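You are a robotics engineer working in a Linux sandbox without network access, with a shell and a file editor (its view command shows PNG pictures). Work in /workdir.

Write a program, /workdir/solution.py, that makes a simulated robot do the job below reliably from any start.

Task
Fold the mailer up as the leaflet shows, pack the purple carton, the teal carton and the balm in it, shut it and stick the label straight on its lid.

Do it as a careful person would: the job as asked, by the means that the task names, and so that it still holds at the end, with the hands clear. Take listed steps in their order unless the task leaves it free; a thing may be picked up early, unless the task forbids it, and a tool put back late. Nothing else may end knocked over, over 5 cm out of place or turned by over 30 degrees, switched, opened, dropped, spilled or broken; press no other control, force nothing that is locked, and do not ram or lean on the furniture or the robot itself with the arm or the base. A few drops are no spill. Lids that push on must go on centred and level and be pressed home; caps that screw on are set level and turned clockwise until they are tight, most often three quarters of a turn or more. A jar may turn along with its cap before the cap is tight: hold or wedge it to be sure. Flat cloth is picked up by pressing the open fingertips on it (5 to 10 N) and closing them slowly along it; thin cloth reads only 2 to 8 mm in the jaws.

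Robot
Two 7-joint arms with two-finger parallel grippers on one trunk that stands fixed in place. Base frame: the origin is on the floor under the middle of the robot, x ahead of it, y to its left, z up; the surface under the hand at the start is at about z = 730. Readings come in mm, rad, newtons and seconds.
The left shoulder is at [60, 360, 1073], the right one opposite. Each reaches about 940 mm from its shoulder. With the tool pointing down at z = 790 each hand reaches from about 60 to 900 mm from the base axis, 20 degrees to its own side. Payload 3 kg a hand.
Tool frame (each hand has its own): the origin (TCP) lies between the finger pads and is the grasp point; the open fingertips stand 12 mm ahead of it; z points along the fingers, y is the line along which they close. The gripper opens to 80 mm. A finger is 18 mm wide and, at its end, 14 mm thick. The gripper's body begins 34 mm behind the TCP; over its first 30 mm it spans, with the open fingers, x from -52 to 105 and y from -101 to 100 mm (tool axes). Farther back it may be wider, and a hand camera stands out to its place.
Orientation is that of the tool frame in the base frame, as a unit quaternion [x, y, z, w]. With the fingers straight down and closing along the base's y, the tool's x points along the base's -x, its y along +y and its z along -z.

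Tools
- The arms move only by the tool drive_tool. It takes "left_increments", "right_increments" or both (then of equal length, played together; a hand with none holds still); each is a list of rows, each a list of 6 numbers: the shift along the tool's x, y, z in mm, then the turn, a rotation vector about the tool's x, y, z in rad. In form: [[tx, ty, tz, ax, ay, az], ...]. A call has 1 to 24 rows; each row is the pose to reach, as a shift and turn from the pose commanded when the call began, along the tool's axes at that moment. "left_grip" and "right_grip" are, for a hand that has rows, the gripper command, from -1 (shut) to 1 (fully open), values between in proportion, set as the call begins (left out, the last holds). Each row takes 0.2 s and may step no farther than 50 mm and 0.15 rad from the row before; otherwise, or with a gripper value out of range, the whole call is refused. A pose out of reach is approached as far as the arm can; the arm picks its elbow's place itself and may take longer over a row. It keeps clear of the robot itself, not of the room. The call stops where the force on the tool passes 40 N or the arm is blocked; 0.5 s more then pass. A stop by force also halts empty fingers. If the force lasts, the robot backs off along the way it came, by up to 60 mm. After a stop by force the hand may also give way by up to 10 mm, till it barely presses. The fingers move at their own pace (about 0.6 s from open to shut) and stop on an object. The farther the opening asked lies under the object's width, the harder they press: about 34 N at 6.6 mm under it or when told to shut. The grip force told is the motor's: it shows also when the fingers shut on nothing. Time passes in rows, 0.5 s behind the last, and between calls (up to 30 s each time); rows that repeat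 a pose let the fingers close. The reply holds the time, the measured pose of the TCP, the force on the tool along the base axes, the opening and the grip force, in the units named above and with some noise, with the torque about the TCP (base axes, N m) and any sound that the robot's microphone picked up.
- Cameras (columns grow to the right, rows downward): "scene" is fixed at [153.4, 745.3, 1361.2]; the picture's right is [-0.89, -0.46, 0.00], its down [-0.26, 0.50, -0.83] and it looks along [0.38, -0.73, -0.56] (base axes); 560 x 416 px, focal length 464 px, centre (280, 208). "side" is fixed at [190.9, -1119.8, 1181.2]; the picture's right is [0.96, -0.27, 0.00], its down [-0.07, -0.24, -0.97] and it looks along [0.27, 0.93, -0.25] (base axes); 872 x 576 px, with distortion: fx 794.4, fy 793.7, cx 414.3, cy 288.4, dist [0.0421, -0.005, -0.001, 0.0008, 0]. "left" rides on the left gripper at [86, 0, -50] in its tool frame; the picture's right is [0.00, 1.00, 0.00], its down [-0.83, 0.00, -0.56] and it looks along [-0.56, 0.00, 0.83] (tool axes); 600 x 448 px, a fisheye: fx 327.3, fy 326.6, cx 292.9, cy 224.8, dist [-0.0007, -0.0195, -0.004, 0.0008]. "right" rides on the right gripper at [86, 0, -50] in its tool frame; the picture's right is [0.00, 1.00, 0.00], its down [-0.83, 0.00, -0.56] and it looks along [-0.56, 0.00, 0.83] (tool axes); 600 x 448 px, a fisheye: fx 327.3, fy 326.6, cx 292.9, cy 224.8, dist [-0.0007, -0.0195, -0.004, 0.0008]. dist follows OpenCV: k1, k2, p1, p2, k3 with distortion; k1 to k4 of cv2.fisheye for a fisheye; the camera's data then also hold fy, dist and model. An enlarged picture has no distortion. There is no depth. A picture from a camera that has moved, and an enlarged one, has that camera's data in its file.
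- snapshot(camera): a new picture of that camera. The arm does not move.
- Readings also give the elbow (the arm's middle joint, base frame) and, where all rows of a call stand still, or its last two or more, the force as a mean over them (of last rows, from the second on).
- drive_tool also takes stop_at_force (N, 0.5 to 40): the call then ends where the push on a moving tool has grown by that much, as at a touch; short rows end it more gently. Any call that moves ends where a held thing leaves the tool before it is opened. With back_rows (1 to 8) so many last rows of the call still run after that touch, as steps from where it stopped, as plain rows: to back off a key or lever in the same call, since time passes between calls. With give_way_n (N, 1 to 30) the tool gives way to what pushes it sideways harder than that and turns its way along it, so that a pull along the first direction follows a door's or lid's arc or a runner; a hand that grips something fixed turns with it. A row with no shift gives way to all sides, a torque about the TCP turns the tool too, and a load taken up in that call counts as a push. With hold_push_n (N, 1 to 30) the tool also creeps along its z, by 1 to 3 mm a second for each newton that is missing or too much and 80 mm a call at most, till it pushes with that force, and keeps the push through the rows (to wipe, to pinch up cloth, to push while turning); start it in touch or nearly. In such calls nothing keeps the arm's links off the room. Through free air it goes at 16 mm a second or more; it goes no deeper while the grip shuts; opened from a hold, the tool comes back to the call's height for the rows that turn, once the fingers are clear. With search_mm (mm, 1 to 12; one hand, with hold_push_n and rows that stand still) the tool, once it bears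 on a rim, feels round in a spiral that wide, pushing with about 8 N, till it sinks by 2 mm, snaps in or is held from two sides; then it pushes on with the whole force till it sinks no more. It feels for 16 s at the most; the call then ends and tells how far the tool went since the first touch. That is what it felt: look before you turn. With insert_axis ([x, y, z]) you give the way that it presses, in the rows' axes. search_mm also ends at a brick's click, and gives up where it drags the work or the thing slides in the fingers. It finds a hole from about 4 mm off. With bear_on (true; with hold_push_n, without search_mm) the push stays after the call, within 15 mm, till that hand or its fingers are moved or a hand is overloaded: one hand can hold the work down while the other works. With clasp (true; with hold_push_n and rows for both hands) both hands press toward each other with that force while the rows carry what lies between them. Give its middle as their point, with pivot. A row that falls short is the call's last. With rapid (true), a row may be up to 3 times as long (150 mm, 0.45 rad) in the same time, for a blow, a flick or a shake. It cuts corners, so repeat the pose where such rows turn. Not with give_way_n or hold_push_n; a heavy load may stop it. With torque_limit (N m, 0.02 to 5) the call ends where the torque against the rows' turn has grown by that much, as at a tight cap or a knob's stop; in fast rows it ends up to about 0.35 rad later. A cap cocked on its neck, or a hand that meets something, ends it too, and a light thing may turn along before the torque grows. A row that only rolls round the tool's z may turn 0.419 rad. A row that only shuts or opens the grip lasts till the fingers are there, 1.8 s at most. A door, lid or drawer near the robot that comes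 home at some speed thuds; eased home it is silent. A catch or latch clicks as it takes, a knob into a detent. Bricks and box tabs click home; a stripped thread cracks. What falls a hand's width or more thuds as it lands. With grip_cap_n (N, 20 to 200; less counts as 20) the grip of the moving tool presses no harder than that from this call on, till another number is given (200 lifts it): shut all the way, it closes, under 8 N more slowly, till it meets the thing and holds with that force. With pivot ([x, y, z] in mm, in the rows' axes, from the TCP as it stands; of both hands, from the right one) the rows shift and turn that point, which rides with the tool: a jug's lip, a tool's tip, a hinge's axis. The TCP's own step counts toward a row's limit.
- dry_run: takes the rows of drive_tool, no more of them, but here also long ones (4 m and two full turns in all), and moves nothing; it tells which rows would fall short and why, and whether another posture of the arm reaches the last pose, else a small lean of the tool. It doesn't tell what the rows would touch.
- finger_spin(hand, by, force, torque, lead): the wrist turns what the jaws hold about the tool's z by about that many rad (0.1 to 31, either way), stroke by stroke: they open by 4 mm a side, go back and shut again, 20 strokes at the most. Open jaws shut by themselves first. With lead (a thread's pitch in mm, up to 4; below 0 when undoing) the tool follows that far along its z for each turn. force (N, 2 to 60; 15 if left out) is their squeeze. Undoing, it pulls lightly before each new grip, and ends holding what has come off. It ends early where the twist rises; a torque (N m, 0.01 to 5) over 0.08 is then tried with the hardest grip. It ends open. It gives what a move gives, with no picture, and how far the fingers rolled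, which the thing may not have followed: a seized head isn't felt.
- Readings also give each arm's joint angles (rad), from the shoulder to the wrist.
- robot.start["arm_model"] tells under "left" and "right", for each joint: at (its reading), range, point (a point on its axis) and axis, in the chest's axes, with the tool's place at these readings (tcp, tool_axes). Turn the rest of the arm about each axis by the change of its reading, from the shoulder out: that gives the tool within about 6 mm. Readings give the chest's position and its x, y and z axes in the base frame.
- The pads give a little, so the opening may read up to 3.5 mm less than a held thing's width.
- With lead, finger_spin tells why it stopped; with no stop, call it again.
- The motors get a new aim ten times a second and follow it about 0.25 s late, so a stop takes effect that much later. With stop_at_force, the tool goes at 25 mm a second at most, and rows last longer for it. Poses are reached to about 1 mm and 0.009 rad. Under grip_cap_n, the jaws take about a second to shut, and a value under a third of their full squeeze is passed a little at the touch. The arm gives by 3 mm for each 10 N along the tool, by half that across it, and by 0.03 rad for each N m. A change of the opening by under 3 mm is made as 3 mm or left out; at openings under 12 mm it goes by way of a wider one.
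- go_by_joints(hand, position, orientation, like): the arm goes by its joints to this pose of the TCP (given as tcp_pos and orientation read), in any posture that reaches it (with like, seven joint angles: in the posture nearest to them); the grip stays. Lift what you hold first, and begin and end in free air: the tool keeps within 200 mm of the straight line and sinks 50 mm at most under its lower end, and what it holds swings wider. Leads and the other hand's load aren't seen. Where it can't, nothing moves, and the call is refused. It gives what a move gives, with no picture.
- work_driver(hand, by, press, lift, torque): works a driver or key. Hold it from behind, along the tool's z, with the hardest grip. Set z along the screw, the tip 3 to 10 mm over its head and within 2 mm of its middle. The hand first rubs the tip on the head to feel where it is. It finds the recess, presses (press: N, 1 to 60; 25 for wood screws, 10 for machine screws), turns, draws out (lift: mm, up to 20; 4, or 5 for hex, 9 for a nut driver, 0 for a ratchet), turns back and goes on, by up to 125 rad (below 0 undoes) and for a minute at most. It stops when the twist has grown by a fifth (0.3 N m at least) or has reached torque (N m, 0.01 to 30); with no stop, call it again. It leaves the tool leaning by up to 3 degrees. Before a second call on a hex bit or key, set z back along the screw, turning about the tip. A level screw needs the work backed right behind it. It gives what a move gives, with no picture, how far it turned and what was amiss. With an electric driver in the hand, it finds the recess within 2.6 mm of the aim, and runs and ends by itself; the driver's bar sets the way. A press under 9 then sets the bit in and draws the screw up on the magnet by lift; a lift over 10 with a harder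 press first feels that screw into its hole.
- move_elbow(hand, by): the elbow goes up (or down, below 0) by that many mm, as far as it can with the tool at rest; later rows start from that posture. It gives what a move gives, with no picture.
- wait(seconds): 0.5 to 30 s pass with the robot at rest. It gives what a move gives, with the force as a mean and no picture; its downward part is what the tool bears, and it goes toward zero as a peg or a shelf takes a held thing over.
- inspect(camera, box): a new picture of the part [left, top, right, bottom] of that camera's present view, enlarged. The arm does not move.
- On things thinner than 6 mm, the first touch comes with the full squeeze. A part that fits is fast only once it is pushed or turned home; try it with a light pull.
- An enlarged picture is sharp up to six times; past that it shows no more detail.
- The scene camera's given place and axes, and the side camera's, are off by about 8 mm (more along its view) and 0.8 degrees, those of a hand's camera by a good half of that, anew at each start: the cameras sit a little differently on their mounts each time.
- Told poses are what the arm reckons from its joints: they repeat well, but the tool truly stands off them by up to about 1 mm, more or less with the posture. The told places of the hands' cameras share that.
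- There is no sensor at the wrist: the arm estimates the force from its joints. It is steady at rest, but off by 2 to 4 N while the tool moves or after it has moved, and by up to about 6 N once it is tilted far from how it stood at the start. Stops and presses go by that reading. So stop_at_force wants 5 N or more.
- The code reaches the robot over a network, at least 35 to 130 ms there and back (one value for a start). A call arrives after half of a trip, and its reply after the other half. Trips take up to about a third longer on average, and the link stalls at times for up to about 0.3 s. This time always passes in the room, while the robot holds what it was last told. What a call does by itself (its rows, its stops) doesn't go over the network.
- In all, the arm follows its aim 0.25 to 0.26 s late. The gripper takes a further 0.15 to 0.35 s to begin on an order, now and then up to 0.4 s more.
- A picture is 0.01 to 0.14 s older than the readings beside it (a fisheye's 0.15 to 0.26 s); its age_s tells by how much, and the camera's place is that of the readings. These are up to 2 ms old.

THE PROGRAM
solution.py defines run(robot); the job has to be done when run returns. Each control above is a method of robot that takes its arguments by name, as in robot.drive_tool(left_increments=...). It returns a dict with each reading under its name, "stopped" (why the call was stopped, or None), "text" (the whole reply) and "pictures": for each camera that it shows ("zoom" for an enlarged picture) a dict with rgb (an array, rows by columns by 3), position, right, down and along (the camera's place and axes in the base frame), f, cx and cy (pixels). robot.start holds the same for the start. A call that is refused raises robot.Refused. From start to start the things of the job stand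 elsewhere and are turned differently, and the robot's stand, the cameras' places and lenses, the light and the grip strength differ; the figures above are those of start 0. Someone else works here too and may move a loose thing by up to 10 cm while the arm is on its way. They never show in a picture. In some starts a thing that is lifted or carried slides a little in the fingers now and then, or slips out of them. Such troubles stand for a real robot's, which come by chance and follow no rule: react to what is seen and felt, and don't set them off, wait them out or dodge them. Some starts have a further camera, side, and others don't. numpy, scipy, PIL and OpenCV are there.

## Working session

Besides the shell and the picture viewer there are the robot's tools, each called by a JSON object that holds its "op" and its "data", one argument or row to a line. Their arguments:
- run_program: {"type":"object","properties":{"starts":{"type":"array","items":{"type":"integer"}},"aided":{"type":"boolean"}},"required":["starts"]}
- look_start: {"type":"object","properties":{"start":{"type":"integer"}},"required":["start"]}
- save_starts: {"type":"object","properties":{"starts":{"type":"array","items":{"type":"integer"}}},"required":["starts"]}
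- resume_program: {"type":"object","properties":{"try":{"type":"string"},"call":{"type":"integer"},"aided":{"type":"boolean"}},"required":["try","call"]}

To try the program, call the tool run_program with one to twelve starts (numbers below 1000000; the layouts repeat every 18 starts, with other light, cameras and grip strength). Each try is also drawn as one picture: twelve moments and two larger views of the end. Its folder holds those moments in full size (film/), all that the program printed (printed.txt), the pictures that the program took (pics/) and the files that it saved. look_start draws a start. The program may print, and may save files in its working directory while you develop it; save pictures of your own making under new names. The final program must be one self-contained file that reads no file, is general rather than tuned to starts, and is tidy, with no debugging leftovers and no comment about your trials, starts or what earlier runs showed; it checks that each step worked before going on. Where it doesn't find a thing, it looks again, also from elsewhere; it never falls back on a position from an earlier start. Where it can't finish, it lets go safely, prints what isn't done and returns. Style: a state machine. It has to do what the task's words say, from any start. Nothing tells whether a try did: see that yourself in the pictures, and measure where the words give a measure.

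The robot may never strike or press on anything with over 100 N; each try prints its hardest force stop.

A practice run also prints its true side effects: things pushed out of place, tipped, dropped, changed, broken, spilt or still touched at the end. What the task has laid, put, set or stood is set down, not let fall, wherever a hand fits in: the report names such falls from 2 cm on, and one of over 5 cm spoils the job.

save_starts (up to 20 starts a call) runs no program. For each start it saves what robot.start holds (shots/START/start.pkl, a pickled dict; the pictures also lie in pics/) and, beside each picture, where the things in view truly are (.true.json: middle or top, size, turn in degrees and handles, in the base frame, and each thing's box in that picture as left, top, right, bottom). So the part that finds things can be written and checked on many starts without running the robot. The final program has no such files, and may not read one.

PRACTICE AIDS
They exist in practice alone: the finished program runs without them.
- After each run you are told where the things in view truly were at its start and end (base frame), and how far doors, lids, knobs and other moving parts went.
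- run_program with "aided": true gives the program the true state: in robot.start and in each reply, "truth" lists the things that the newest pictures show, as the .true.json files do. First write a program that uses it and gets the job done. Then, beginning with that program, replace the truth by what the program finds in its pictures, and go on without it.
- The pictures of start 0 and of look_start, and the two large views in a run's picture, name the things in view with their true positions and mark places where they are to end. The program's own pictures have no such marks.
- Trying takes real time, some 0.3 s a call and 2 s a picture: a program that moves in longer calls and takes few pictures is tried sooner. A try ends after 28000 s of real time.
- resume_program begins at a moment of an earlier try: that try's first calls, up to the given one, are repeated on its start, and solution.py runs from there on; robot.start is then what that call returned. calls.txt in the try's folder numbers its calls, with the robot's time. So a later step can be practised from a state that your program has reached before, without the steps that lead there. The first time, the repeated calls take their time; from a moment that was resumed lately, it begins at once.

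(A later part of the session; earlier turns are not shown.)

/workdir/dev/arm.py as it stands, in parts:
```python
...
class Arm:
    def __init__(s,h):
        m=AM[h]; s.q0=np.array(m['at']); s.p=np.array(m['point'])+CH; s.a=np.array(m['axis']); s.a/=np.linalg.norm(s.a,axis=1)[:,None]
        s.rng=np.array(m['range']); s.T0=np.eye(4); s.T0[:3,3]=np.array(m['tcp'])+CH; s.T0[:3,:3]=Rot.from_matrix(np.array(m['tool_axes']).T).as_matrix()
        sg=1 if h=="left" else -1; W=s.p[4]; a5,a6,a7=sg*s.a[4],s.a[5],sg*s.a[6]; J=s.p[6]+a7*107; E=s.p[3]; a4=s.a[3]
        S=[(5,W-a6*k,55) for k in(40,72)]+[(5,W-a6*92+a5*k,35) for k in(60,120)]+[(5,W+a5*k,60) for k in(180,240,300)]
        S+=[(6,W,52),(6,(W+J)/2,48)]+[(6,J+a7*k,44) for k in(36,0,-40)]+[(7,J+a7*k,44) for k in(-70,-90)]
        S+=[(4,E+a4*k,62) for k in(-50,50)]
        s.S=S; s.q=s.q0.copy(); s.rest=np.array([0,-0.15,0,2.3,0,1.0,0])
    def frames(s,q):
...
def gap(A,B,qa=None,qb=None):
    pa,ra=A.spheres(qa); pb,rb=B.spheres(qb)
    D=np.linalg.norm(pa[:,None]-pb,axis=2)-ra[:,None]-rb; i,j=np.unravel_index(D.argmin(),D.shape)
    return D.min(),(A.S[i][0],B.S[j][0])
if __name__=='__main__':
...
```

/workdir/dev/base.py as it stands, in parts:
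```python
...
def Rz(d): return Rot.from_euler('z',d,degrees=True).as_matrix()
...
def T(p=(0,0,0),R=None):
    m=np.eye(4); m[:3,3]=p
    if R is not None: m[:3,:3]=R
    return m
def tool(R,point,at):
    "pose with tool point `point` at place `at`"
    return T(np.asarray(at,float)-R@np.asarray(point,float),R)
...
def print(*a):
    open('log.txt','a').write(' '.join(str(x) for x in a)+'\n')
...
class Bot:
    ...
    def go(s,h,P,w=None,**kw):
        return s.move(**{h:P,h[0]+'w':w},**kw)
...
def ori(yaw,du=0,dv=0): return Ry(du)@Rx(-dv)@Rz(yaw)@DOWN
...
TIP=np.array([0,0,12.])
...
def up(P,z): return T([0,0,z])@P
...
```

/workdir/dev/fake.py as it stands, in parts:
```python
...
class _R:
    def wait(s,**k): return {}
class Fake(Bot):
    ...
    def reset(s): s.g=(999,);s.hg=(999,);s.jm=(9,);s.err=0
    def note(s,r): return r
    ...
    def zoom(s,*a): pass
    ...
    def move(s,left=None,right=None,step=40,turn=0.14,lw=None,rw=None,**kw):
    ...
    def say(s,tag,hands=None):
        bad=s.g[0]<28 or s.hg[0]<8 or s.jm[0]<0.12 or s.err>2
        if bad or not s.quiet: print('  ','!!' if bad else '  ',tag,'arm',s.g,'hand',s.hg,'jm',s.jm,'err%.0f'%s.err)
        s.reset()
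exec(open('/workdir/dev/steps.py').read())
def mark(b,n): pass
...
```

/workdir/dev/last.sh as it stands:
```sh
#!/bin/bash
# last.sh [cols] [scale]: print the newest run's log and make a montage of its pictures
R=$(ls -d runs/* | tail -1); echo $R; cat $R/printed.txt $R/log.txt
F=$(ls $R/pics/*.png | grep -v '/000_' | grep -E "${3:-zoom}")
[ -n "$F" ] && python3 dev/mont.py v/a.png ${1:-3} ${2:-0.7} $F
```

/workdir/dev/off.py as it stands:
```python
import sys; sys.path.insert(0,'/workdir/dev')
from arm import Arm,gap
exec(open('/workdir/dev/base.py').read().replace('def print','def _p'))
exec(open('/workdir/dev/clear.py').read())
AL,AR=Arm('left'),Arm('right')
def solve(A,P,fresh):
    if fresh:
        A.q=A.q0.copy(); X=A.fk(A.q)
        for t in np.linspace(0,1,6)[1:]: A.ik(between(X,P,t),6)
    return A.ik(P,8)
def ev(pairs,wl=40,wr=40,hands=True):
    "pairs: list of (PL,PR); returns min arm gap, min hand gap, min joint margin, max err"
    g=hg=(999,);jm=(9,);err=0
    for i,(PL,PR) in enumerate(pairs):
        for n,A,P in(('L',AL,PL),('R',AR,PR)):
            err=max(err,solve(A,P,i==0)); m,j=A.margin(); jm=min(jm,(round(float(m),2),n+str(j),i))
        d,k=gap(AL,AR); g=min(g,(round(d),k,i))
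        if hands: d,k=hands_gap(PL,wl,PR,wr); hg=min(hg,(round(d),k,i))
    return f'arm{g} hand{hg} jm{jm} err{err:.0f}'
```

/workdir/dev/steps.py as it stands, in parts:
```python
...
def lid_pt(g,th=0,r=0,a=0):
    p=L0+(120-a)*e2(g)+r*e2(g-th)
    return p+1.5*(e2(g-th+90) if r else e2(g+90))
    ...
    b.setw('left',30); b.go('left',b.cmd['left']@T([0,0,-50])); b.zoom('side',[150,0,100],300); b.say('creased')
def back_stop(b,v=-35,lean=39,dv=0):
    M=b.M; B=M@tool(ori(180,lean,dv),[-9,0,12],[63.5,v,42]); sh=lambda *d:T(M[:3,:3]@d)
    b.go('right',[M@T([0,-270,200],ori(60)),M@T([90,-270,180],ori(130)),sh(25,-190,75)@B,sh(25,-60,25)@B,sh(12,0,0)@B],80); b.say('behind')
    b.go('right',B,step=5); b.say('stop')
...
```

View /workdir/v/a.png

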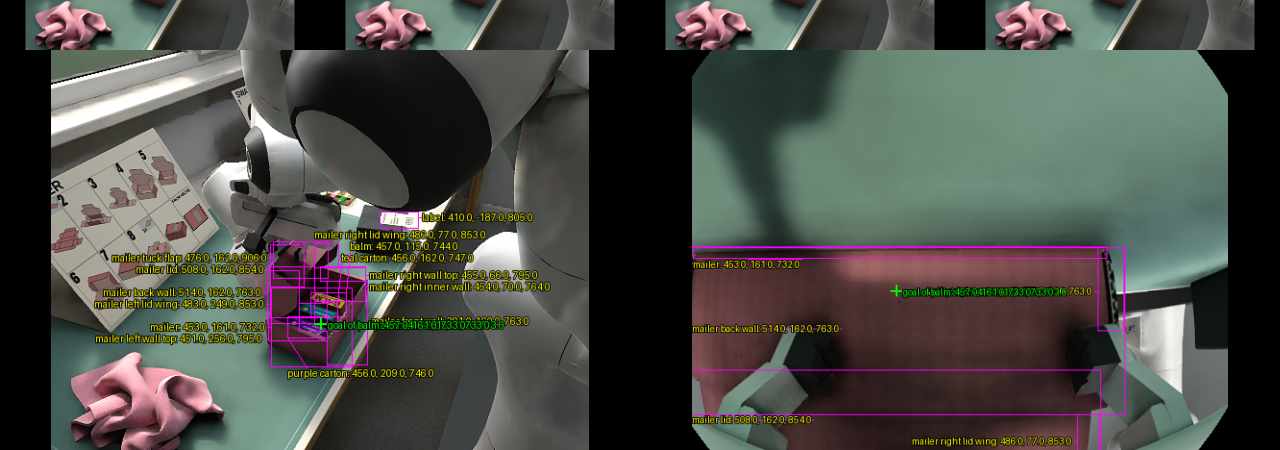

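```bash
cd /workdir && python3 - <<'E'
s=open('dev/arm.py').read()
s=s.replace("        s.S=S; s.q","        s.nh=len(S); S+=[(7,(s.T0@np.array([0,y,-66,1]))[:3],36) for y in(-68,-25,25,68)]\n        s.S=S; s.q")
s=s.replace("-ra[:,None]-rb; i,j=","-ra[:,None]-rb; D[A.nh:,B.nh:]=999; i,j=").replace("(A.S[i][0],B.S[j][0])","(A.S[i][0]+(i>=A.nh),B.S[j][0]+(j>=B.nh))").replace("i,j=np.unravel_index(D.argmin(),D.shape)","i,j=map(int,np.unravel_index(D.argmin(),D.shape))")
open('dev/arm.py','w').write(s)
s=open('dev/steps.py').read()
a=s.index("def back_stop")
s=s[:a]+'''def back_stop(b,v=-38,lean=39,dv=-10):
    M=b.M; B=M@tool(ori(180,lean,dv),[-9,0,12],[63.5,v,42]); sh=lambda *d:T(M[:3,:3]@d)
    b.go('right',[M@T([0,-270,200],ori(60)),M@T([90,-270,180],ori(130)),sh(25,-190,75)@B,sh(25,-60,25)@B,sh(12,0,0)@B],80); b.say('behind')
    b.go('right',B,step=5); b.say('stop')
def tuck_finger(g,t,w,r=31,v=40,lean=0): return tool(ori(-90,lean),[0,-w/2,12],np.insert(lid_pt(g,t,r),1,v))
def close_lid(b,v=40):
    M=b.M; h='left'
    def roof(g,t,r,a):
        p,q=lid_pt(g,t,r),lid_pt(g,a=a); d=q-p; m=(p+q)/2
        return M@tool(ori(-90,-math.degrees(math.atan2(d[1],d[0]))),TIP,[m[0],v,m[1]]),np.linalg.norm(d)
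    b.go(h,[M@tuck_finger(g,104,44) for g in (66,57)],44,step=10); b.say('g=57')
    for g,t,r,a in ((50,110,34,38),(40,116,34,48),(33,118,34,55),(26,118,32,60),(19,114,29,62)):
        P,w=roof(g,t,r,a); b.go(h,P,w,step=5); b.say(f'g={g} w={w:.0f}')
        if g in(50,33,19): b.zoom('side',[0,0,90],300)
    q=lid_pt(17,a=62); R=lambda q,w:M@tool(ori(-90),[0,w/2,12],[q[0],v,q[1]])
    b.go(h,R(q,w+14),w+14,step=5); b.say('upright')
    b.go(h,[R(lid_pt(g,a=62),80) for g in (17,16,14,10,5,0,-2,-4)],80,step=4); b.say('shut'); b.zoom('side',[0,0,70],300)
    b.note(b.r.wait(seconds=3)); b.say('held')
    b.go(h,R(lid_pt(3,a=62),80),step=2); b.say('ease'); b.go(h,up(b.cmd[h],90)); b.say('off'); b.note(b.r.wait(seconds=5)); b.zoom('side',[0,0,70],300); b.say('rest')
'''
open('dev/steps.py','w').write(s)
E
cat > /tmp/t.py <<'E'
exec(open('/workdir/dev/fake.py').read())
b=Fake(T([452,162,730],Rz(1)),False)
b.move(left=b.M@T([52,40,192],ori(-90)),right=b.M@T([-77,-264,200],ori(0,-20)),lw=40); b.reset()
back_stop(b,-35,39,0); b.go('left',b.M@tuck_finger(85,104,44,33,30)); b.say('blocked here')
for c in ((449,162),(400,60),(400,130),(480,60),(480,130)):
    print(c); b=Fake(T([*c,730],Rz(0)),True)
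    b.move(left=b.M@tuck_finger(75,103,40),right=b.M@T([-77,-264,200],ori(0,-20)),lw=40); b.reset()
    back_stop(b); close_lid(b)
E
python3 /tmp/t.py
```

```text
      behind arm (45, (8, 6)) hand (31, 'body/wrist') jm (0.24, 'r4') err0
      stop arm (38, (8, 6)) hand (23, 'body/wrist') jm (0.47, 'r2') err0
      blocked here arm (34, (8, 6)) hand (22, 'body/wrist') jm (0.53, 'l4') err0
(449, 162)
(400, 60)
   !! behind arm (77, (8, 6)) hand (59, 'body/body') jm (0.0, 'r4') err75
(400, 130)
   !! behind arm (83, (8, 7)) hand (59, 'body/body') jm (0.05, 'r4') err0
(480, 60)
(480, 130)
```

```bash
cd /workdir && cat dev/base.py && cat dev/mk.sh dev/l.sh
```

```text
import numpy as np, cv2, math, time, re
np.set_printoptions(suppress=True,linewidth=200,formatter={'float_kind':lambda x:'%.1f'%x})
from scipy.spatial.transform import Rotation as Rot

T_0=time.time()
DOWN=np.diag([-1.,1,-1])
def Rz(d): return Rot.from_euler('z',d,degrees=True).as_matrix()
def Ry(d): return Rot.from_euler('y',d,degrees=True).as_matrix()
def Rx(d): return Rot.from_euler('x',d,degrees=True).as_matrix()
def T(p=(0,0,0),R=None):
    m=np.eye(4); m[:3,3]=p
    if R is not None: m[:3,:3]=R
    return m
def tool(R,point,at):
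    "pose with tool point `point` at place `at`"
    return T(np.asarray(at,float)-R@np.asarray(point,float),R)
inv=np.linalg.inv
def sind(a): return math.sin(math.radians(a))
def cosd(a): return math.cos(math.radians(a))
def grip(w): return float(np.clip(w/40-1,-1,1))
HANDS=('left','right')
KNOWN=['t','chest position','chest axes']+[h+x for h in HANDS for x in ('_tcp_pos','_orientation','_ft_force','_wrist_torque','_gripper_width','_gripper_force','_joint angles','_elbow'," joints allow a turn about the tool's z of")]
def print(*a):
    open('log.txt','a').write(' '.join(str(x) for x in a)+'\n')
def between(A,B,t):
    rv=Rot.from_matrix(A[:3,:3].T@B[:3,:3]).as_rotvec()
    return T(A[:3,3]+(B[:3,3]-A[:3,3])*t,A[:3,:3]@Rot.from_rotvec(rv*t).as_matrix())
def apart(A,B):
    return np.linalg.norm(A[:3,3]-B[:3,3]),Rot.from_matrix(A[:3,:3].T@B[:3,:3]).magnitude()
class Bot:
    def __init__(s,robot):
        s.r=robot; s.last=robot.start
        s.cmd={h:s.pose(h) for h in HANDS}
        s.tr={}; s.note(robot.start); s.M=np.eye(4)
    def note(s,r):
        if 'left_tcp_pos' in r: s.last=r
        s.fresh=[t['name'] for t in r.get('truth',[])]
        for t in r.get('truth',[]): s.tr[t['name']]=t
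        return r
    def pose(s,h): return T(s.last[h+'_tcp_pos'],Rot.from_quat(s.last[h+'_orientation']).as_matrix())
    def force(s,h): return np.array(s.last[h+'_ft_force'])
    def width(s,h): return s.last[h+'_gripper_width']
    def move(s,left=None,right=None,step=40,turn=0.14,lw=None,rw=None,again=2,**kw):
        paths={h:([p] if isinstance(p,np.ndarray) else list(p)) for h,p in zip(HANDS,(left,right)) if p is not None}
        n=max(len(p) for p in paths.values())
        for p in paths.values(): p+= [p[-1]]*(n-len(p))
        rows={h:[] for h in paths}; prev={h:s.cmd[h] for h in paths}
        for k in range(n):
            m=1
            for h in paths:
                d,a=apart(prev[h],paths[h][k]); m=max(m,math.ceil(d/step),math.ceil(a/turn))
            for h in paths:
                rows[h]+=[between(prev[h],paths[h][k],j/m) for j in range(1,m+1)]; prev[h]=paths[h][k]
        N=len(next(iter(rows.values()))); i=0; stops=0
        while i<N:
            a=dict(kw)
            for h in rows:
                I=inv(s.cmd[h])
                a[h+'_increments']=[[float(x) for x in list((I@P)[:3,3])+list(Rot.from_matrix((I@P)[:3,:3]).as_rotvec())] for P in rows[h][i:i+24]]
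            if lw is not None: a['left_grip']=grip(lw)
            if rw is not None: a['right_grip']=grip(rw)
            before=dict(s.cmd)
            s.note(s.r.drive_tool(**a))
            for h in rows: s.cmd[h]=rows[h][i:i+24][-1]
            for line in s.last['text'].split('\n'):
                if line.split(':')[0] not in KNOWN and 'stops so far' not in line and 'ruth' not in line and 'mean force' not in line: print('  TEXT',line[:200])
            if 'out of reach' in s.last['text']:
                for h in rows:
                    if apart(s.cmd[h],s.pose(h))[0]>12: s.cmd[h]=s.pose(h)
                raise RuntimeError('reach')
            if s.last['stopped']:
                over='force on the tool passed' in s.last['text']
                for h in (HANDS if over else rows): s.cmd[h]=s.pose(h)
                stops+=1
                if not over or stops>again or 'hold_push_n' in kw: break
                k=i+int(re.search(r'row (\d+)',s.last['text']).group(1))-1
                for h in HANDS:
                    if h not in rows and apart(before[h],s.cmd[h])[0]>2: s.move(**{h:before[h]},step=4,again=0)
                s.move(**{h:rows[h][k] for h in rows},step=3,turn=0.05,again=0,lw=lw,rw=rw,**kw)
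                i=k+1
            else: i+=24
        return s.last
    def go(s,h,P,w=None,**kw):
        return s.move(**{h:P,h[0]+'w':w},**kw)
    def setw(s,h,w,**kw): return s.go(h,[s.cmd[h]],w,**kw)
    def settle(s,h,P,n=2,tol=0.3):
        s.go(h,P)
        for _ in range(n):
            Q=s.pose(h); d,a=apart(P,Q)
            if d<tol and a<0.003: break
            s.go(h,P@inv(Q)@s.cmd[h])
        s.cmd[h]=P.copy()
    # practice only
    def trueM(s):
        t=s.tr['mailer']; s.M=T([t['centre'][0],t['centre'][1],730],Rz(t['yaw']+90)); return s.M
    def angles(s):
        return ' '.join('%s=%.0f'%(''.join(w[0] for w in n.split()[1:]).upper(),s.tr[n]['now']) for n in sorted(s.fresh) if abs(s.tr[n].get('now',0))>1.5)
    def say(s,tag,hands=HANDS):
        I=inv(s.M); t=s.tr.get('mailer',{})
        c=(I@np.append(t.get('centre',[0,0,0]),1))[:3]
        o=f"[{s.last['t']:.0f}/{time.time()-T_0:.0f}] {tag}: {s.angles()} | M {c[0]:.0f},{c[1]:.0f},{c[2]:.0f} {t.get('yaw')} t{t.get('tilt')}"
        for h in hands:
            o+=f" | {h[0].upper()} {np.round((I@s.pose(h))[:3,3]).astype(int)} d{np.round(I[:3,:3]@(s.cmd[h][:3,3]-s.pose(h)[:3,3]),1)} F{np.round(I[:3,:3]@s.force(h)).astype(int)} w{s.width(h):.0f}"
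        print(o+(s.check() if hasattr(s,'check') else ''))
    def zoom(s,c,P,size=300):
        pic=s.r.start['pictures'].get(c) if c in('side','scene') and c in s.r.start.get('pictures',{}) else None
        if pic is None:
            if not hasattr(s,'fixed'): s.fixed={}
            if c not in s.fixed or c in HANDS: s.fixed[c]=s.r.snapshot(camera=c)['pictures'][c]
            pic=s.fixed[c]
        W=(s.M@np.append(P,1))[:3]
        uv=project(pic,W); r=size/2*pic['f']/np.linalg.norm(W-pic['position'])
        H,Wd=pic['rgb'].shape[:2]
        box=[max(0,uv[0]-r),max(0,uv[1]-r*.7),min(Wd-1,uv[0]+r),min(H-1,uv[1]+r*.7)]
        return s.note(s.r.inspect(camera=c,box=[int(x) for x in box]))
    def snap(s,c): return s.note(s.r.snapshot(camera=c))['pictures'][c]
def project(pic,P):
    P=np.asarray(P,float)-np.asarray(pic['position'])
    x,y,z=P@np.asarray(pic['right']),P@np.asarray(pic['down']),P@np.asarray(pic['along'])
    f=pic['f'];fy=pic.get('fy',f);m=pic.get('model')
    if m=='fisheye':
        r=np.hypot(x,y)+1e-9; t=np.arctan2(r,z); k=pic['dist']
        td=t*(1+k[0]*t**2+k[1]*t**4+k[2]*t**6+k[3]*t**8)
        td=np.where(t>1.35,9,td)
        a,b=x/r*td,y/r*td
    else:
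        z=np.maximum(z,1e-3)
        a,b=x/z,y/z
        if m:
            k1,k2,p1,p2,k3=pic['dist']; r2=a*a+b*b; s=1+k1*r2+k2*r2*r2+k3*r2**3
            a,b=a*s+2*p1*a*b+p2*(r2+2*a*a),b*s+p1*(r2+2*b*b)+2*p2*a*b
    return np.stack([f*a+pic['cx'],fy*b+pic['cy']],-1)

def ori(yaw,du=0,dv=0): return Ry(du)@Rx(-dv)@Rz(yaw)@DOWN
SIDE={1:'left',-1:'right'}
TIP=np.array([0,0,12.])
def press(b,h,P,depth=6):
    "P: pose at which the fingertips just touch the card"
    sh=np.array([60,360 if h=='left' else -360])-P[:2,3]; sh/=np.linalg.norm(sh)
    b.go(h,T([0,0,6])@P)
    b.go(h,[P,T([*(sh*depth*0.3),-depth])@P],step=3)
def up(P,z): return T([0,0,z])@P
def both(f): return dict(left=f(1),right=f(-1))
def drag(b,M2):
    M=b.trueM()
    def two(M,z): return dict(left=M@tool(ori(-90),TIP,[0,130,z]),right=M@tool(ori(90),TIP,[0,-130,z]))
    b.move(**two(M,100),lw=40,rw=40)
    b.move(**two(M,10))
    b.move(**two(M,-1),step=3)
    b.move(**two(M2,-1),step=8,turn=0.03); b.say('dragged')
    b.move(**two(M2,100)); M=b.trueM(); print(M[:3,3],b.tr['mailer']['yaw'])
def dry(b,**paths):
    a={}
    for h,p in paths.items():
        I=inv(b.cmd[h]); a[h+'_increments']=[[float(x) for x in list((I@P)[:3,3])+list(Rot.from_matrix((I@P)[:3,:3]).as_rotvec())] for P in p]
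    r=b.r.dry_run(**a); return r
#!/bin/bash
# mk.sh: solution.py = helpers + steps + stdin (body of go(b))
cat dev/base.py dev/clear.py dev/steps.py > solution.py
echo "def go(b):" >> solution.py
cat - >> solution.py
cat >> solution.py <<'F'
def run(robot):
    b=Bot(robot)
    try: go(b)
    except RuntimeError as e: print('ABORT',e)
F
#!/bin/bash
dev/last.sh "$@" | sed 's/ !.*//; s/R[BF]E=90 //g; s/L[BF]E=90 //g; s/[LR]OW=90 //g'; date; tail -1 $(ls -d runs/* | tail -1)/calls.txt
```

```bash
cd /workdir && cat dev/steps.py
```

```text
def mark(b,name): print(f'--- {name} done at t={b.last["t"]:.1f}')
EAR=dict(u=85,v=95,L=57,pre=4.5,tilt=-8,r=44)
WING=dict(u=198,v=87,L=54,pre=6.5,tilt=0,r=42)
def raise_pair(b,F):
    M=b.trueM(); w=60
    def L(s,a,pre): return M@tool(ori(0,0,s*4),[0,s*w/2,12],[F['u'],s*(F['v']+(F['L']-pre)*cosd(a)+1.5*sind(a)),(F['L']-pre)*sind(a)+0.5])
    b.move(**both(lambda s:[up(L(s,0,-6),45),up(L(s,0,-6),6)]),lw=w,rw=w)
    b.move(**both(lambda s:[L(s,0,-6),L(s,0,F['pre'])]),step=4); b.say('in')
    b.move(**both(lambda s:[L(s,a,F['pre']) for a in (8,16,24,31)]),step=5); b.say('s1')
    b.move(**both(lambda s:[L(s,20,1),L(s,12,-8),up(L(s,12,-8),35)]),step=12); b.say('s1 off')
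def crease_pair(b,F,hold=0):
    M=b.M
    def P(s,a,r,dz=12,lean=0):
        return M@tool(ori(-90*s,F['tilt']*min(1,a/90),s*lean),[-9,0,12],[F['u'],s*(F['v']+r*cosd(a)+1.5*sind(a)),max(1,1.5+r*sind(a)-1.5*cosd(a)-dz)])
    L=F['L']
    b.move(**both(lambda s:[up(P(s,0,L+6),60),up(P(s,0,L+6),8)]),lw=0,rw=0); b.move(**both(lambda s:P(s,0,L+6)),step=4); b.say('ready')
    b.move(**both(lambda s:[P(s,a,L-p) for a,p in ((5,1),(15,2),(30,2),(45,1),(60,0),(75,0))]+[P(s,90,L,L-F['r'])]),step=8); b.say('90')
    b.move(**both(lambda s:[P(s,a,F['r'],0,(a-90)*.2) for a in (100,110,120,130,140,150,158,162,165,167,169)]),step=8); b.say('170')
    if hold: b.note(b.r.wait(seconds=hold)); b.say('held')
    b.move(**both(lambda s:[P(s,a,F['r'],0,(a-90)*.2) for a in range(160,79,-20)]),step=16); b.say('rel')
    b.move(**both(lambda s:up(b.cmd[SIDE[s]],40)))
def front_wall(b,top=152,hold=6):
    M=b.trueM(); w=56; lean=12
    H=M@tool(ori(-90,-2,22),[9,0,12],[92,55,4])
    def P(a,pre=0):
        r=np.interp(a,[78,110],[55.5,46])
        if a<=78: d,r=7,62.5-pre
        else: d=0
        return M@tool(ori(90,-lean,-15),[0,w/2,12-d],[-61.5-r*cosd(a)-1.5*sind(a),-42,1.5+r*sind(a)-1.5*cosd(a)])
    b.move(left=up(H,80),right=up(P(0,-8),80),lw=80,rw=w)
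    b.move(left=up(H,8),right=up(P(0,-8),20)); press(b,'left',H,8); b.say('hold')
    b.go('right',[P(0,-8),P(0,0),P(0,3)],step=8); b.say('in')
    for A in ((5,10),(15,20,30),(40,50,60),(70,78,90,100),(110,120,130),(top,)):
        b.go('right',[P(a,np.interp(a,[0,15,45],[3,3,0])) for a in A],step=8); b.say(f'a={A[-1]}')
    b.note(b.r.wait(seconds=hold))
    b.go('right',[P(a) for a in range(top-15,79,-15)]+[P(70,-6)],step=14); b.say('rel')
    b.move(left=up(H,100),right=up(b.cmd['right'],80)); b.say('up')

def about(axis,point,a): return tool(Rot.from_rotvec(np.radians(a)*np.array(axis,float)).as_matrix(),point,point)
def wall_tilt(k,a): return about((0,k,0),(k*61.5,0,1.5),90-a)
def front_grip(s,v,a=88,out=0,z=36):
    return wall_tilt(-1,a)@tool(ori(-90*s,0,s*out),TIP,[-61.5,v,z])
def hold_front(b,s,v,a=88,out=0,z=36):
    h=SIDE[s]; G=b.M@front_grip(s,v,a,out,z)
    b.go(h,[up(G,70)],44); b.go(h,G,step=15); b.setw(h,0); b.say('hold front')
    return G
def let_go(b,h,w=30,z=80):
    b.setw(h,w); P=b.cmd[h]; b.go(h,[P@T([0,0,-35]),up(P@T([0,0,-35]),z-35)])
def park(b,s):
    b.go(SIDE[s],b.M@tool(ori(-45*s),TIP,[-20,s*260,230]))
def lid_pose(a,beta): return about((0,-1,0),(61.5,0,1.5),a)@about((0,-1,0),(124,0,1.5),beta-a)
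def back_wall(b,d=52,lean=24,hv=-42,top=150,hold=7):
    M=b.trueM(); h,o='left','right'
    G=tool(ori(0,lean),TIP,[124+d,87,23]); H=M@tool(ori(0,-6),[9,0,12],[-27,hv,3])
    b.move(left=up(M@G,80),right=up(H,100),lw=40,rw=80)
    b.move(left=M@G,right=up(H,10),step=15); b.setw(h,0); b.say('wing')
    press(b,o,H,10); b.say('hold')
    for A in ((8,16,24),(32,40,50),(65,80,100),(115,128,140),(top,)):
        b.go(h,[M@lid_pose(a,0)@G for a in A],step=8); b.say(f'a={A[-1]}')
    b.note(b.r.wait(seconds=hold)); b.say('held')
    b.go(h,[M@lid_pose(*a)@G for a in((130,0),(110,0),(90,0))],step=10); b.say('back')
    let_go(b,h); b.go(o,up(H,110)); b.say('off')
def hold_side(b,s):
    H=b.M@tool(ori(-90*s,0,-s*6),[-9,0,12],[0,s*183,3]); h=SIDE[s]
    b.go(h,[up(H,110),up(H,12)],80); press(b,h,H,8); b.say('hold side'); return H
def ear(b,s,k,top=140,hold=5,a0=None):
    h=SIDE[s]; r=34
    yaw,lean,start={(1,1):(-90,12,0),(-1,1):(90,12,0),(-1,-1):(90,0,-4),(1,-1):(90,0,14)}[s,k]
    G=tool(ori(yaw,0,s*lean),TIP,[k*61.5,s*(95+r),40])
    P=lambda t,a=87:b.M@wall_tilt(k,a)@about((0,0,s*k),(k*61.5,s*95,0),t)@G
    a0=a0 or (76 if k>0 else 86)
    b.go(h,up(P(start,a0),75),60); b.go(h,P(start,a0),step=15); b.setw(h,0); b.say(f'ear {s} {k}')
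    b.go(h,[P(t) for t in np.linspace(start,top,9)],turn=0.13); b.say('twisted')
    b.note(b.r.wait(seconds=hold))
    b.go(h,[P(t) for t in np.linspace(top,84,4)]); let_go(b,h,24); b.say('ear done')
def ears(b,s):
    H=hold_side(b,-s); ear(b,s,-1); ear(b,s,1); b.go(SIDE[-s],up(H,110))
def dirv(a): return np.array([cosd(a),sind(a)])
def chain(a,f,r=61.5): return np.array([98.4,1.5])+62.6*dirv(a)+7*dirv(a+f/2)+r*dirv(a+f)
def lift_sides(b,hold=5):
    M=b.trueM(); w=50
    def L(s,a,f,pre=0,over=0,lean=4):
        e=chain(a,f,61.5-pre-over)+1.5*dirv(a+f-90)
        return M@tool(ori(0,0,s*lean),[0,s*w/2,12],[0,s*e[0],e[1]+0.5])
    b.move(**both(lambda s:[up(L(s,0,0,-8),90),up(L(s,0,0,-8),8)]),lw=w,rw=w)
    b.move(**both(lambda s:[L(s,0,0,-8),L(s,0,0,5)]),step=4); b.say('in')
    for A in (((3,3,5,0,4),(6,6,5,0,4),(10,10,5,0,4)),((15,15,5,1,4),(22,20,4,2,5),(30,26,3,4,6)),((38,34,0,9,8),(46,42,0,11,10)),((54,52,0,12,14),(60,58,0,12,18))):
        b.move(**both(lambda s:[L(s,*a) for a in A]),step=6); b.say(f'{A[-1]}')
    b.note(b.r.wait(seconds=hold))
    b.move(**both(lambda s:[L(s,*a) for a in((46,42,0,11,10),(34,32,0,10,8),(26,24,-4,8,8))]),step=12); b.say('rel')
    b.move(**both(lambda s:up(b.cmd[SIDE[s]],70)))
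def tip_box(b,s,hs=None,v=45,top=84,hold=6,lean=0):
    hs=hs or s; h=SIDE[hs]; M=b.M
    G=front_grip(hs,-s*v,87,lean*hs*s,17)
    b.go(h,up(M@G,90),40); b.go(h,[up(M@G,12)],step=20); b.go(h,M@G,step=6); b.setw(h,0); b.say('grip')
    P=lambda a:M@up(about((-s,0,0),(0,s*98.4,1.5),a)@G,-2*min(1,a/20))
    for A in ((8,16,24),(32,40,48),(56,64,72),(78,top)):
        b.go(h,[P(a) for a in A],step=14); b.say(f'roll {A[-1]}')
    b.note(b.r.wait(seconds=hold))
    b.go(h,[P(a) for a in np.linspace(top,0,11)[1:]],step=22); b.say('down')
    let_go(b,h,30,100); b.say('off')
def hold_back(b,s,a0=68,beta=-20,to=91):
    h=SIDE[s]; G=tool(ori(0,22),TIP,[124+54,s*87,22])
    P=lambda a,be:b.M@lid_pose(a,be)@G
    b.go(h,up(P(a0,beta),70),40); b.go(h,P(a0,beta),step=15); b.setw(h,0); b.say('wing')
    b.go(h,P(to,beta+to-a0),step=8); b.say('back up')
def roll_side(b,s,helper=None,release=None,u=0):
    h=SIDE[s]; M=b.M
    def F(a,f,r,gap,lean,back):
        e=chain(a,f,r)+1.5*dirv(a+f-90)
        return M@tool(ori(0,0,s*lean),[0,-s*(gap/2+13.2*back),12],[u,s*e[0],e[1]])
    S=F(30,0,64,0,0,1)
    b.go(h,[up(S,80),S],0,grip_cap_n=200); b.say('ready')
    b.go(h,[F(39,0,50,0,0,1),F(55,2,50,0,4,1),F(70,6,51,0,8,1),F(85,12,52,0,12,1)],step=8); b.say('p1')
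    b.go(h,[F(87,30,52,64,15,1),F(87,45,52,64,15,1),F(87,60,52,64,15,1)],64,step=6); b.say('p2')
    if helper: helper()
    b.go(h,[F(87,78,39,64,15,0),F(87,92,39,64,15,0),F(88,105,39,64,15,0)],step=5); b.say('p3')
    for f,r,g,lean in ((120,40,50,12),(135,41,41,9),(150,41,33,6),(165,40,23,2)):
        b.go(h,[F(89,f,r,g,lean,0)]*2,g,step=6); b.say(f'f={f}')
        if f==135 and release: release()
    seat(b,s)
def seat(b,s):
    h=SIDE[s]; P=lambda z,a=0:b.M@tool(ori(0,a,0),TIP,[0,s*94.7,z]); side=SIDE[s]
    b.go(h,[P(24),P(24),P(25),P(26)],0); fine(b,'shut',h,side)
    for i in range(5):
        if b.width(h)<10.5: break
        b.go(h,[P(26,4),P(26,-4),P(26,0)],turn=0.05); fine(b,'rock',h,side)
    b.go(h,[P(24)]*2,grip_cap_n=20)
    for i in range(3):
        Z=b.cmd[h]
        b.go(h,[Z]*6+[Z@about((0,1,0),TIP,a) for a in (2,4,2,0,-2,-4,-2,0)],hold_push_n=26); b.cmd[h]=b.pose(h); heard='click' in b.last['text']; fine(b,'seated',h,side)
        if heard: break
    b.go(h,P(22),step=5,grip_cap_n=200); b.setw(h,26); b.go(h,P(100)); fine(b,'off',h,side)
def odd(b):
    print('   odd:',[k for k in b.last if k not in KNOWN and k not in('stopped','text','truth','pictures')],[round(b.last[h+'_gripper_force']) for h in HANDS])
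def fine(b,tag,h,side='right'):
    b.snap('side' if side=='right' else 'scene'); I=inv(b.M)
    g=lambda n:b.tr.get('mailer '+n,{}).get('now') if 'mailer '+n in b.fresh else None
    print(f"[{b.last['t']:.1f}] {tag}: out {g(side+' outer wall')} top {g(side+' wall top')} in {g(side+' inner wall')} F {g('front wall')} B {g('back wall')} |",(I@b.pose(h))[:3,3],'d',I[:3,:3]@(b.cmd[h][:3,3]-b.pose(h)[:3,3]),'F',I[:3,:3]@b.force(h),'w',b.width(h),b.last[h+'_gripper_force'],[l for l in b.last['text'].split('\n') if l.split(':')[0] not in KNOWN and 'ruth' not in l and 'mean' not in l][:4])
def step_aside(b,s,w=30,rise=40):
    h=SIDE[s]; b.setw(h,w); P=b.cmd[h]@T([0,0,-rise])
    b.go(h,[P,T(b.M[:3,:3]@[0,s*60,15])@P,T(b.M[:3,:3]@[0,s*170,110])@P])
def touch(R,at,w=0):
    c=np.array([[x,y*(w/2+13.2),12] for x in(-9,9) for y in(-1,1)]); z=(c@R.T)[:,2]
    return tool(R,c[z<z.min()+0.1].mean(0),at)
def pack(b,name,v):
    t=b.tr[name]; c=t['centre']; top=t['foot_top_z'][1]
    G=tool(ori(t['yaw']),TIP,[c[0],c[1],top-11]); D=b.M@tool(ori(0),TIP,[3,v,24.5])
    hi=lambda P:up(P,910-P[2,3])
    b.go('right',[hi(G),up(G,25)],42,grip_cap_n=20); b.go('right',G,step=10); b.setw('right',0); b.say('grip '+name)
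    b.go('right',[up(G,30),hi(G),hi(D),up(D,30)]); b.go('right',D,step=10); b.say('down')
    b.setw('right',33); b.go('right',[up(D,30),hi(D)]); b.say('packed')
def e2(a): return np.array([-cosd(a),sind(a)])
def lid_pt(g,th=0,r=0,a=0):
    p=L0+(120-a)*e2(g)+r*e2(g-th)
    return p+1.5*(e2(g-th+90) if r else e2(g+90))
def shut_lid(b,v=40,th=102):
    M=b.M; h='left'
    def F(g,t,w=40):
        d=g-t
        if d>0: p=lid_pt(g,t,44); y=-(w/2+13.2)
        else: p=lid_pt(g,t,31); y=-w/2
        return M@tool(ori(-90),[0,y,12],[p[0],v,p[1]])
    def roof(g,t,a):
        p,q=lid_pt(g,t,31),lid_pt(g,a=a); d=q-p; m=(p+q)/2
        return M@tool(ori(-90,-math.degrees(math.atan2(d[1],d[0]))),TIP,[m[0],v,m[1]]),np.linalg.norm(d)
    G=M@tool(ori(0,-20),TIP,[-38,-94.7,40])
    S=F(170,55)
    b.move(left=up(S,60),right=G@T([0,0,-70]),lw=40,rw=30,grip_cap_n=200); b.move(left=S,right=G,step=15); b.setw('right',0); b.go('right',up(G,-2)); b.say('hold')
    for A in (((168,72),(165,85)),((160,94),(153,th),(145,th)),((130,th),(115,th),(th+1,th)),((th-1,th),(90,th))):
        b.go(h,[F(*a) for a in A],step=10); b.say(f'g={A[-1][0]}')
        if A[-1][0] in(145,90): b.zoom('side',[80,0,130],300)
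    b.setw('right',26); P=G@T([0,0,-42]); b.go('right',[P,T(M[:3,:3]@[-20,-60,15])@P,T(M[:3,:3]@[-20,-170,110])@P]); b.say('free')
    b.go(h,[F(g,th+2) for g in (80,70,60)],step=10); b.say('g=60')
    for g,t,a in ((50,107,34),(40,112,45),(33,114,45),(27,114,45),(20,112,45)):
        P,w=roof(g,t,a); b.go(h,P,w,step=5); b.say(f'g={g} w={w:.0f}')
        if g in(33,20): b.zoom('side',[0,0,70],300)
    q=lid_pt(19,a=45); R=lambda q,w:M@tool(ori(-90),[0,w/2,12],[q[0],v,q[1]])
    b.go(h,R(q,w),step=5); b.say('upright')
    b.go(h,[R(lid_pt(g,a=48),64) for g in (19,18,14,10,5,0,-2)],64,step=4); b.say('shut')
    b.note(b.r.wait(seconds=3)); b.say('held')
    b.go(h,R(lid_pt(3,a=48),64),step=2); b.say('ease'); b.go(h,up(b.cmd[h],90)); b.say('off'); b.note(b.r.wait(seconds=5)); b.zoom('side',[0,0,70],300); b.say('rest')

L0=np.array([63.,64.])
def tuck_pt(g,t=0,r=0): return L0+120*e2(g)+r*e2(g-t)
def hold_box(b):
    G=b.M@tool(ori(0,-20),TIP,[-38,-94.7,40])
    b.go('right',[up(G@T([0,0,-45]),60),G@T([0,0,-45])],30,grip_cap_n=200); b.go('right',G,step=15); b.setw('right',0); b.go('right',up(G,-2)); b.say('hold')
    return G
def free_box(b):
    G=b.cmd['right']; b.setw('right',26); P=G@T([0,0,-42]); R=b.M[:3,:3]; b.go('right',[P,T(R@[-20,-60,15])@P,T(R@[-20,-130,60])@P]); b.say('free')
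def crease_tuck(b,v=40,hold=3):
    M=b.M; w=56
    def far(p,lean): return M@tool(ori(-90,lean),[0,w/2,12],[p[0],v,p[1]])
    def pin(g,t,r=35): p=tuck_pt(g,t,r); return M@tool(ori(-90,g-t-90),TIP,[p[0],v,p[1]])
    def ramp(g,lean,d=15): return far(tuck_pt(g,0,56)+1.5*e2(g+90)-d*e2(90+lean),lean)
    b.go('left',[far((250,170),10),far((250,100),25)],w); b.go('left',[far((248,45),28),ramp(183,28)],step=12); b.zoom('side',[180,0,80],300); b.say('under')
    b.go('left',[ramp(170,30),ramp(160,34),ramp(150,38),pin(131,0)],step=12); b.zoom('side',[150,0,120],300); b.say('raised')
    b.setw('left',0); b.say('pinched')
    for A in (((138,15),(146,32)),((154,50),(162,70)),((168,90),(173,108)),((176,126),)):
        b.go('left',[pin(*a) for a in A],step=12,turn=0.1); b.say(f'{A[-1]}')
        if A[-1][0]==162: free_box(b)
    b.zoom('side',[150,0,100],300); b.note(b.r.wait(seconds=hold))
    b.go('left',[pin(168,100),pin(160,75)],step=12); b.say('back')
    b.setw('left',30); b.go('left',b.cmd['left']@T([0,0,-50])); b.zoom('side',[150,0,100],300); b.say('creased')
def back_stop(b,v=-38,lean=39,dv=-10):
    M=b.M; B=M@tool(ori(180,lean,dv),[-9,0,12],[63.5,v,42]); sh=lambda *d:T(M[:3,:3]@d)
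    b.go('right',[M@T([0,-270,200],ori(60)),M@T([90,-270,180],ori(130)),sh(25,-190,75)@B,sh(25,-60,25)@B,sh(12,0,0)@B],80); b.say('behind')
    b.go('right',B,step=5); b.say('stop')
def tuck_finger(g,t,w,r=31,v=40,lean=0): return tool(ori(-90,lean),[0,-w/2,12],np.insert(lid_pt(g,t,r),1,v))
def close_lid(b,v=40):
    M=b.M; h='left'
    def roof(g,t,r,a):
        p,q=lid_pt(g,t,r),lid_pt(g,a=a); d=q-p; m=(p+q)/2
        return M@tool(ori(-90,-math.degrees(math.atan2(d[1],d[0]))),TIP,[m[0],v,m[1]]),np.linalg.norm(d)
    b.go(h,[M@tuck_finger(g,104,44) for g in (66,57)],44,step=10); b.say('g=57')
    for g,t,r,a in ((50,110,34,38),(40,116,34,48),(33,118,34,55),(26,118,32,60),(19,114,29,62)):
        P,w=roof(g,t,r,a); b.go(h,P,w,step=5); b.say(f'g={g} w={w:.0f}')
        if g in(50,33,19): b.zoom('side',[0,0,90],300)
    q=lid_pt(17,a=62); R=lambda q,w:M@tool(ori(-90),[0,w/2,12],[q[0],v,q[1]])
    b.go(h,R(q,w+14),w+14,step=5); b.say('upright')
    b.go(h,[R(lid_pt(g,a=62),80) for g in (17,16,14,10,5,0,-2,-4)],80,step=4); b.say('shut'); b.zoom('side',[0,0,70],300)
    b.note(b.r.wait(seconds=3)); b.say('held')
    b.go(h,R(lid_pt(3,a=62),80),step=2); b.say('ease'); b.go(h,up(b.cmd[h],90)); b.say('off'); b.note(b.r.wait(seconds=5)); b.zoom('side',[0,0,70],300); b.say('rest')
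```

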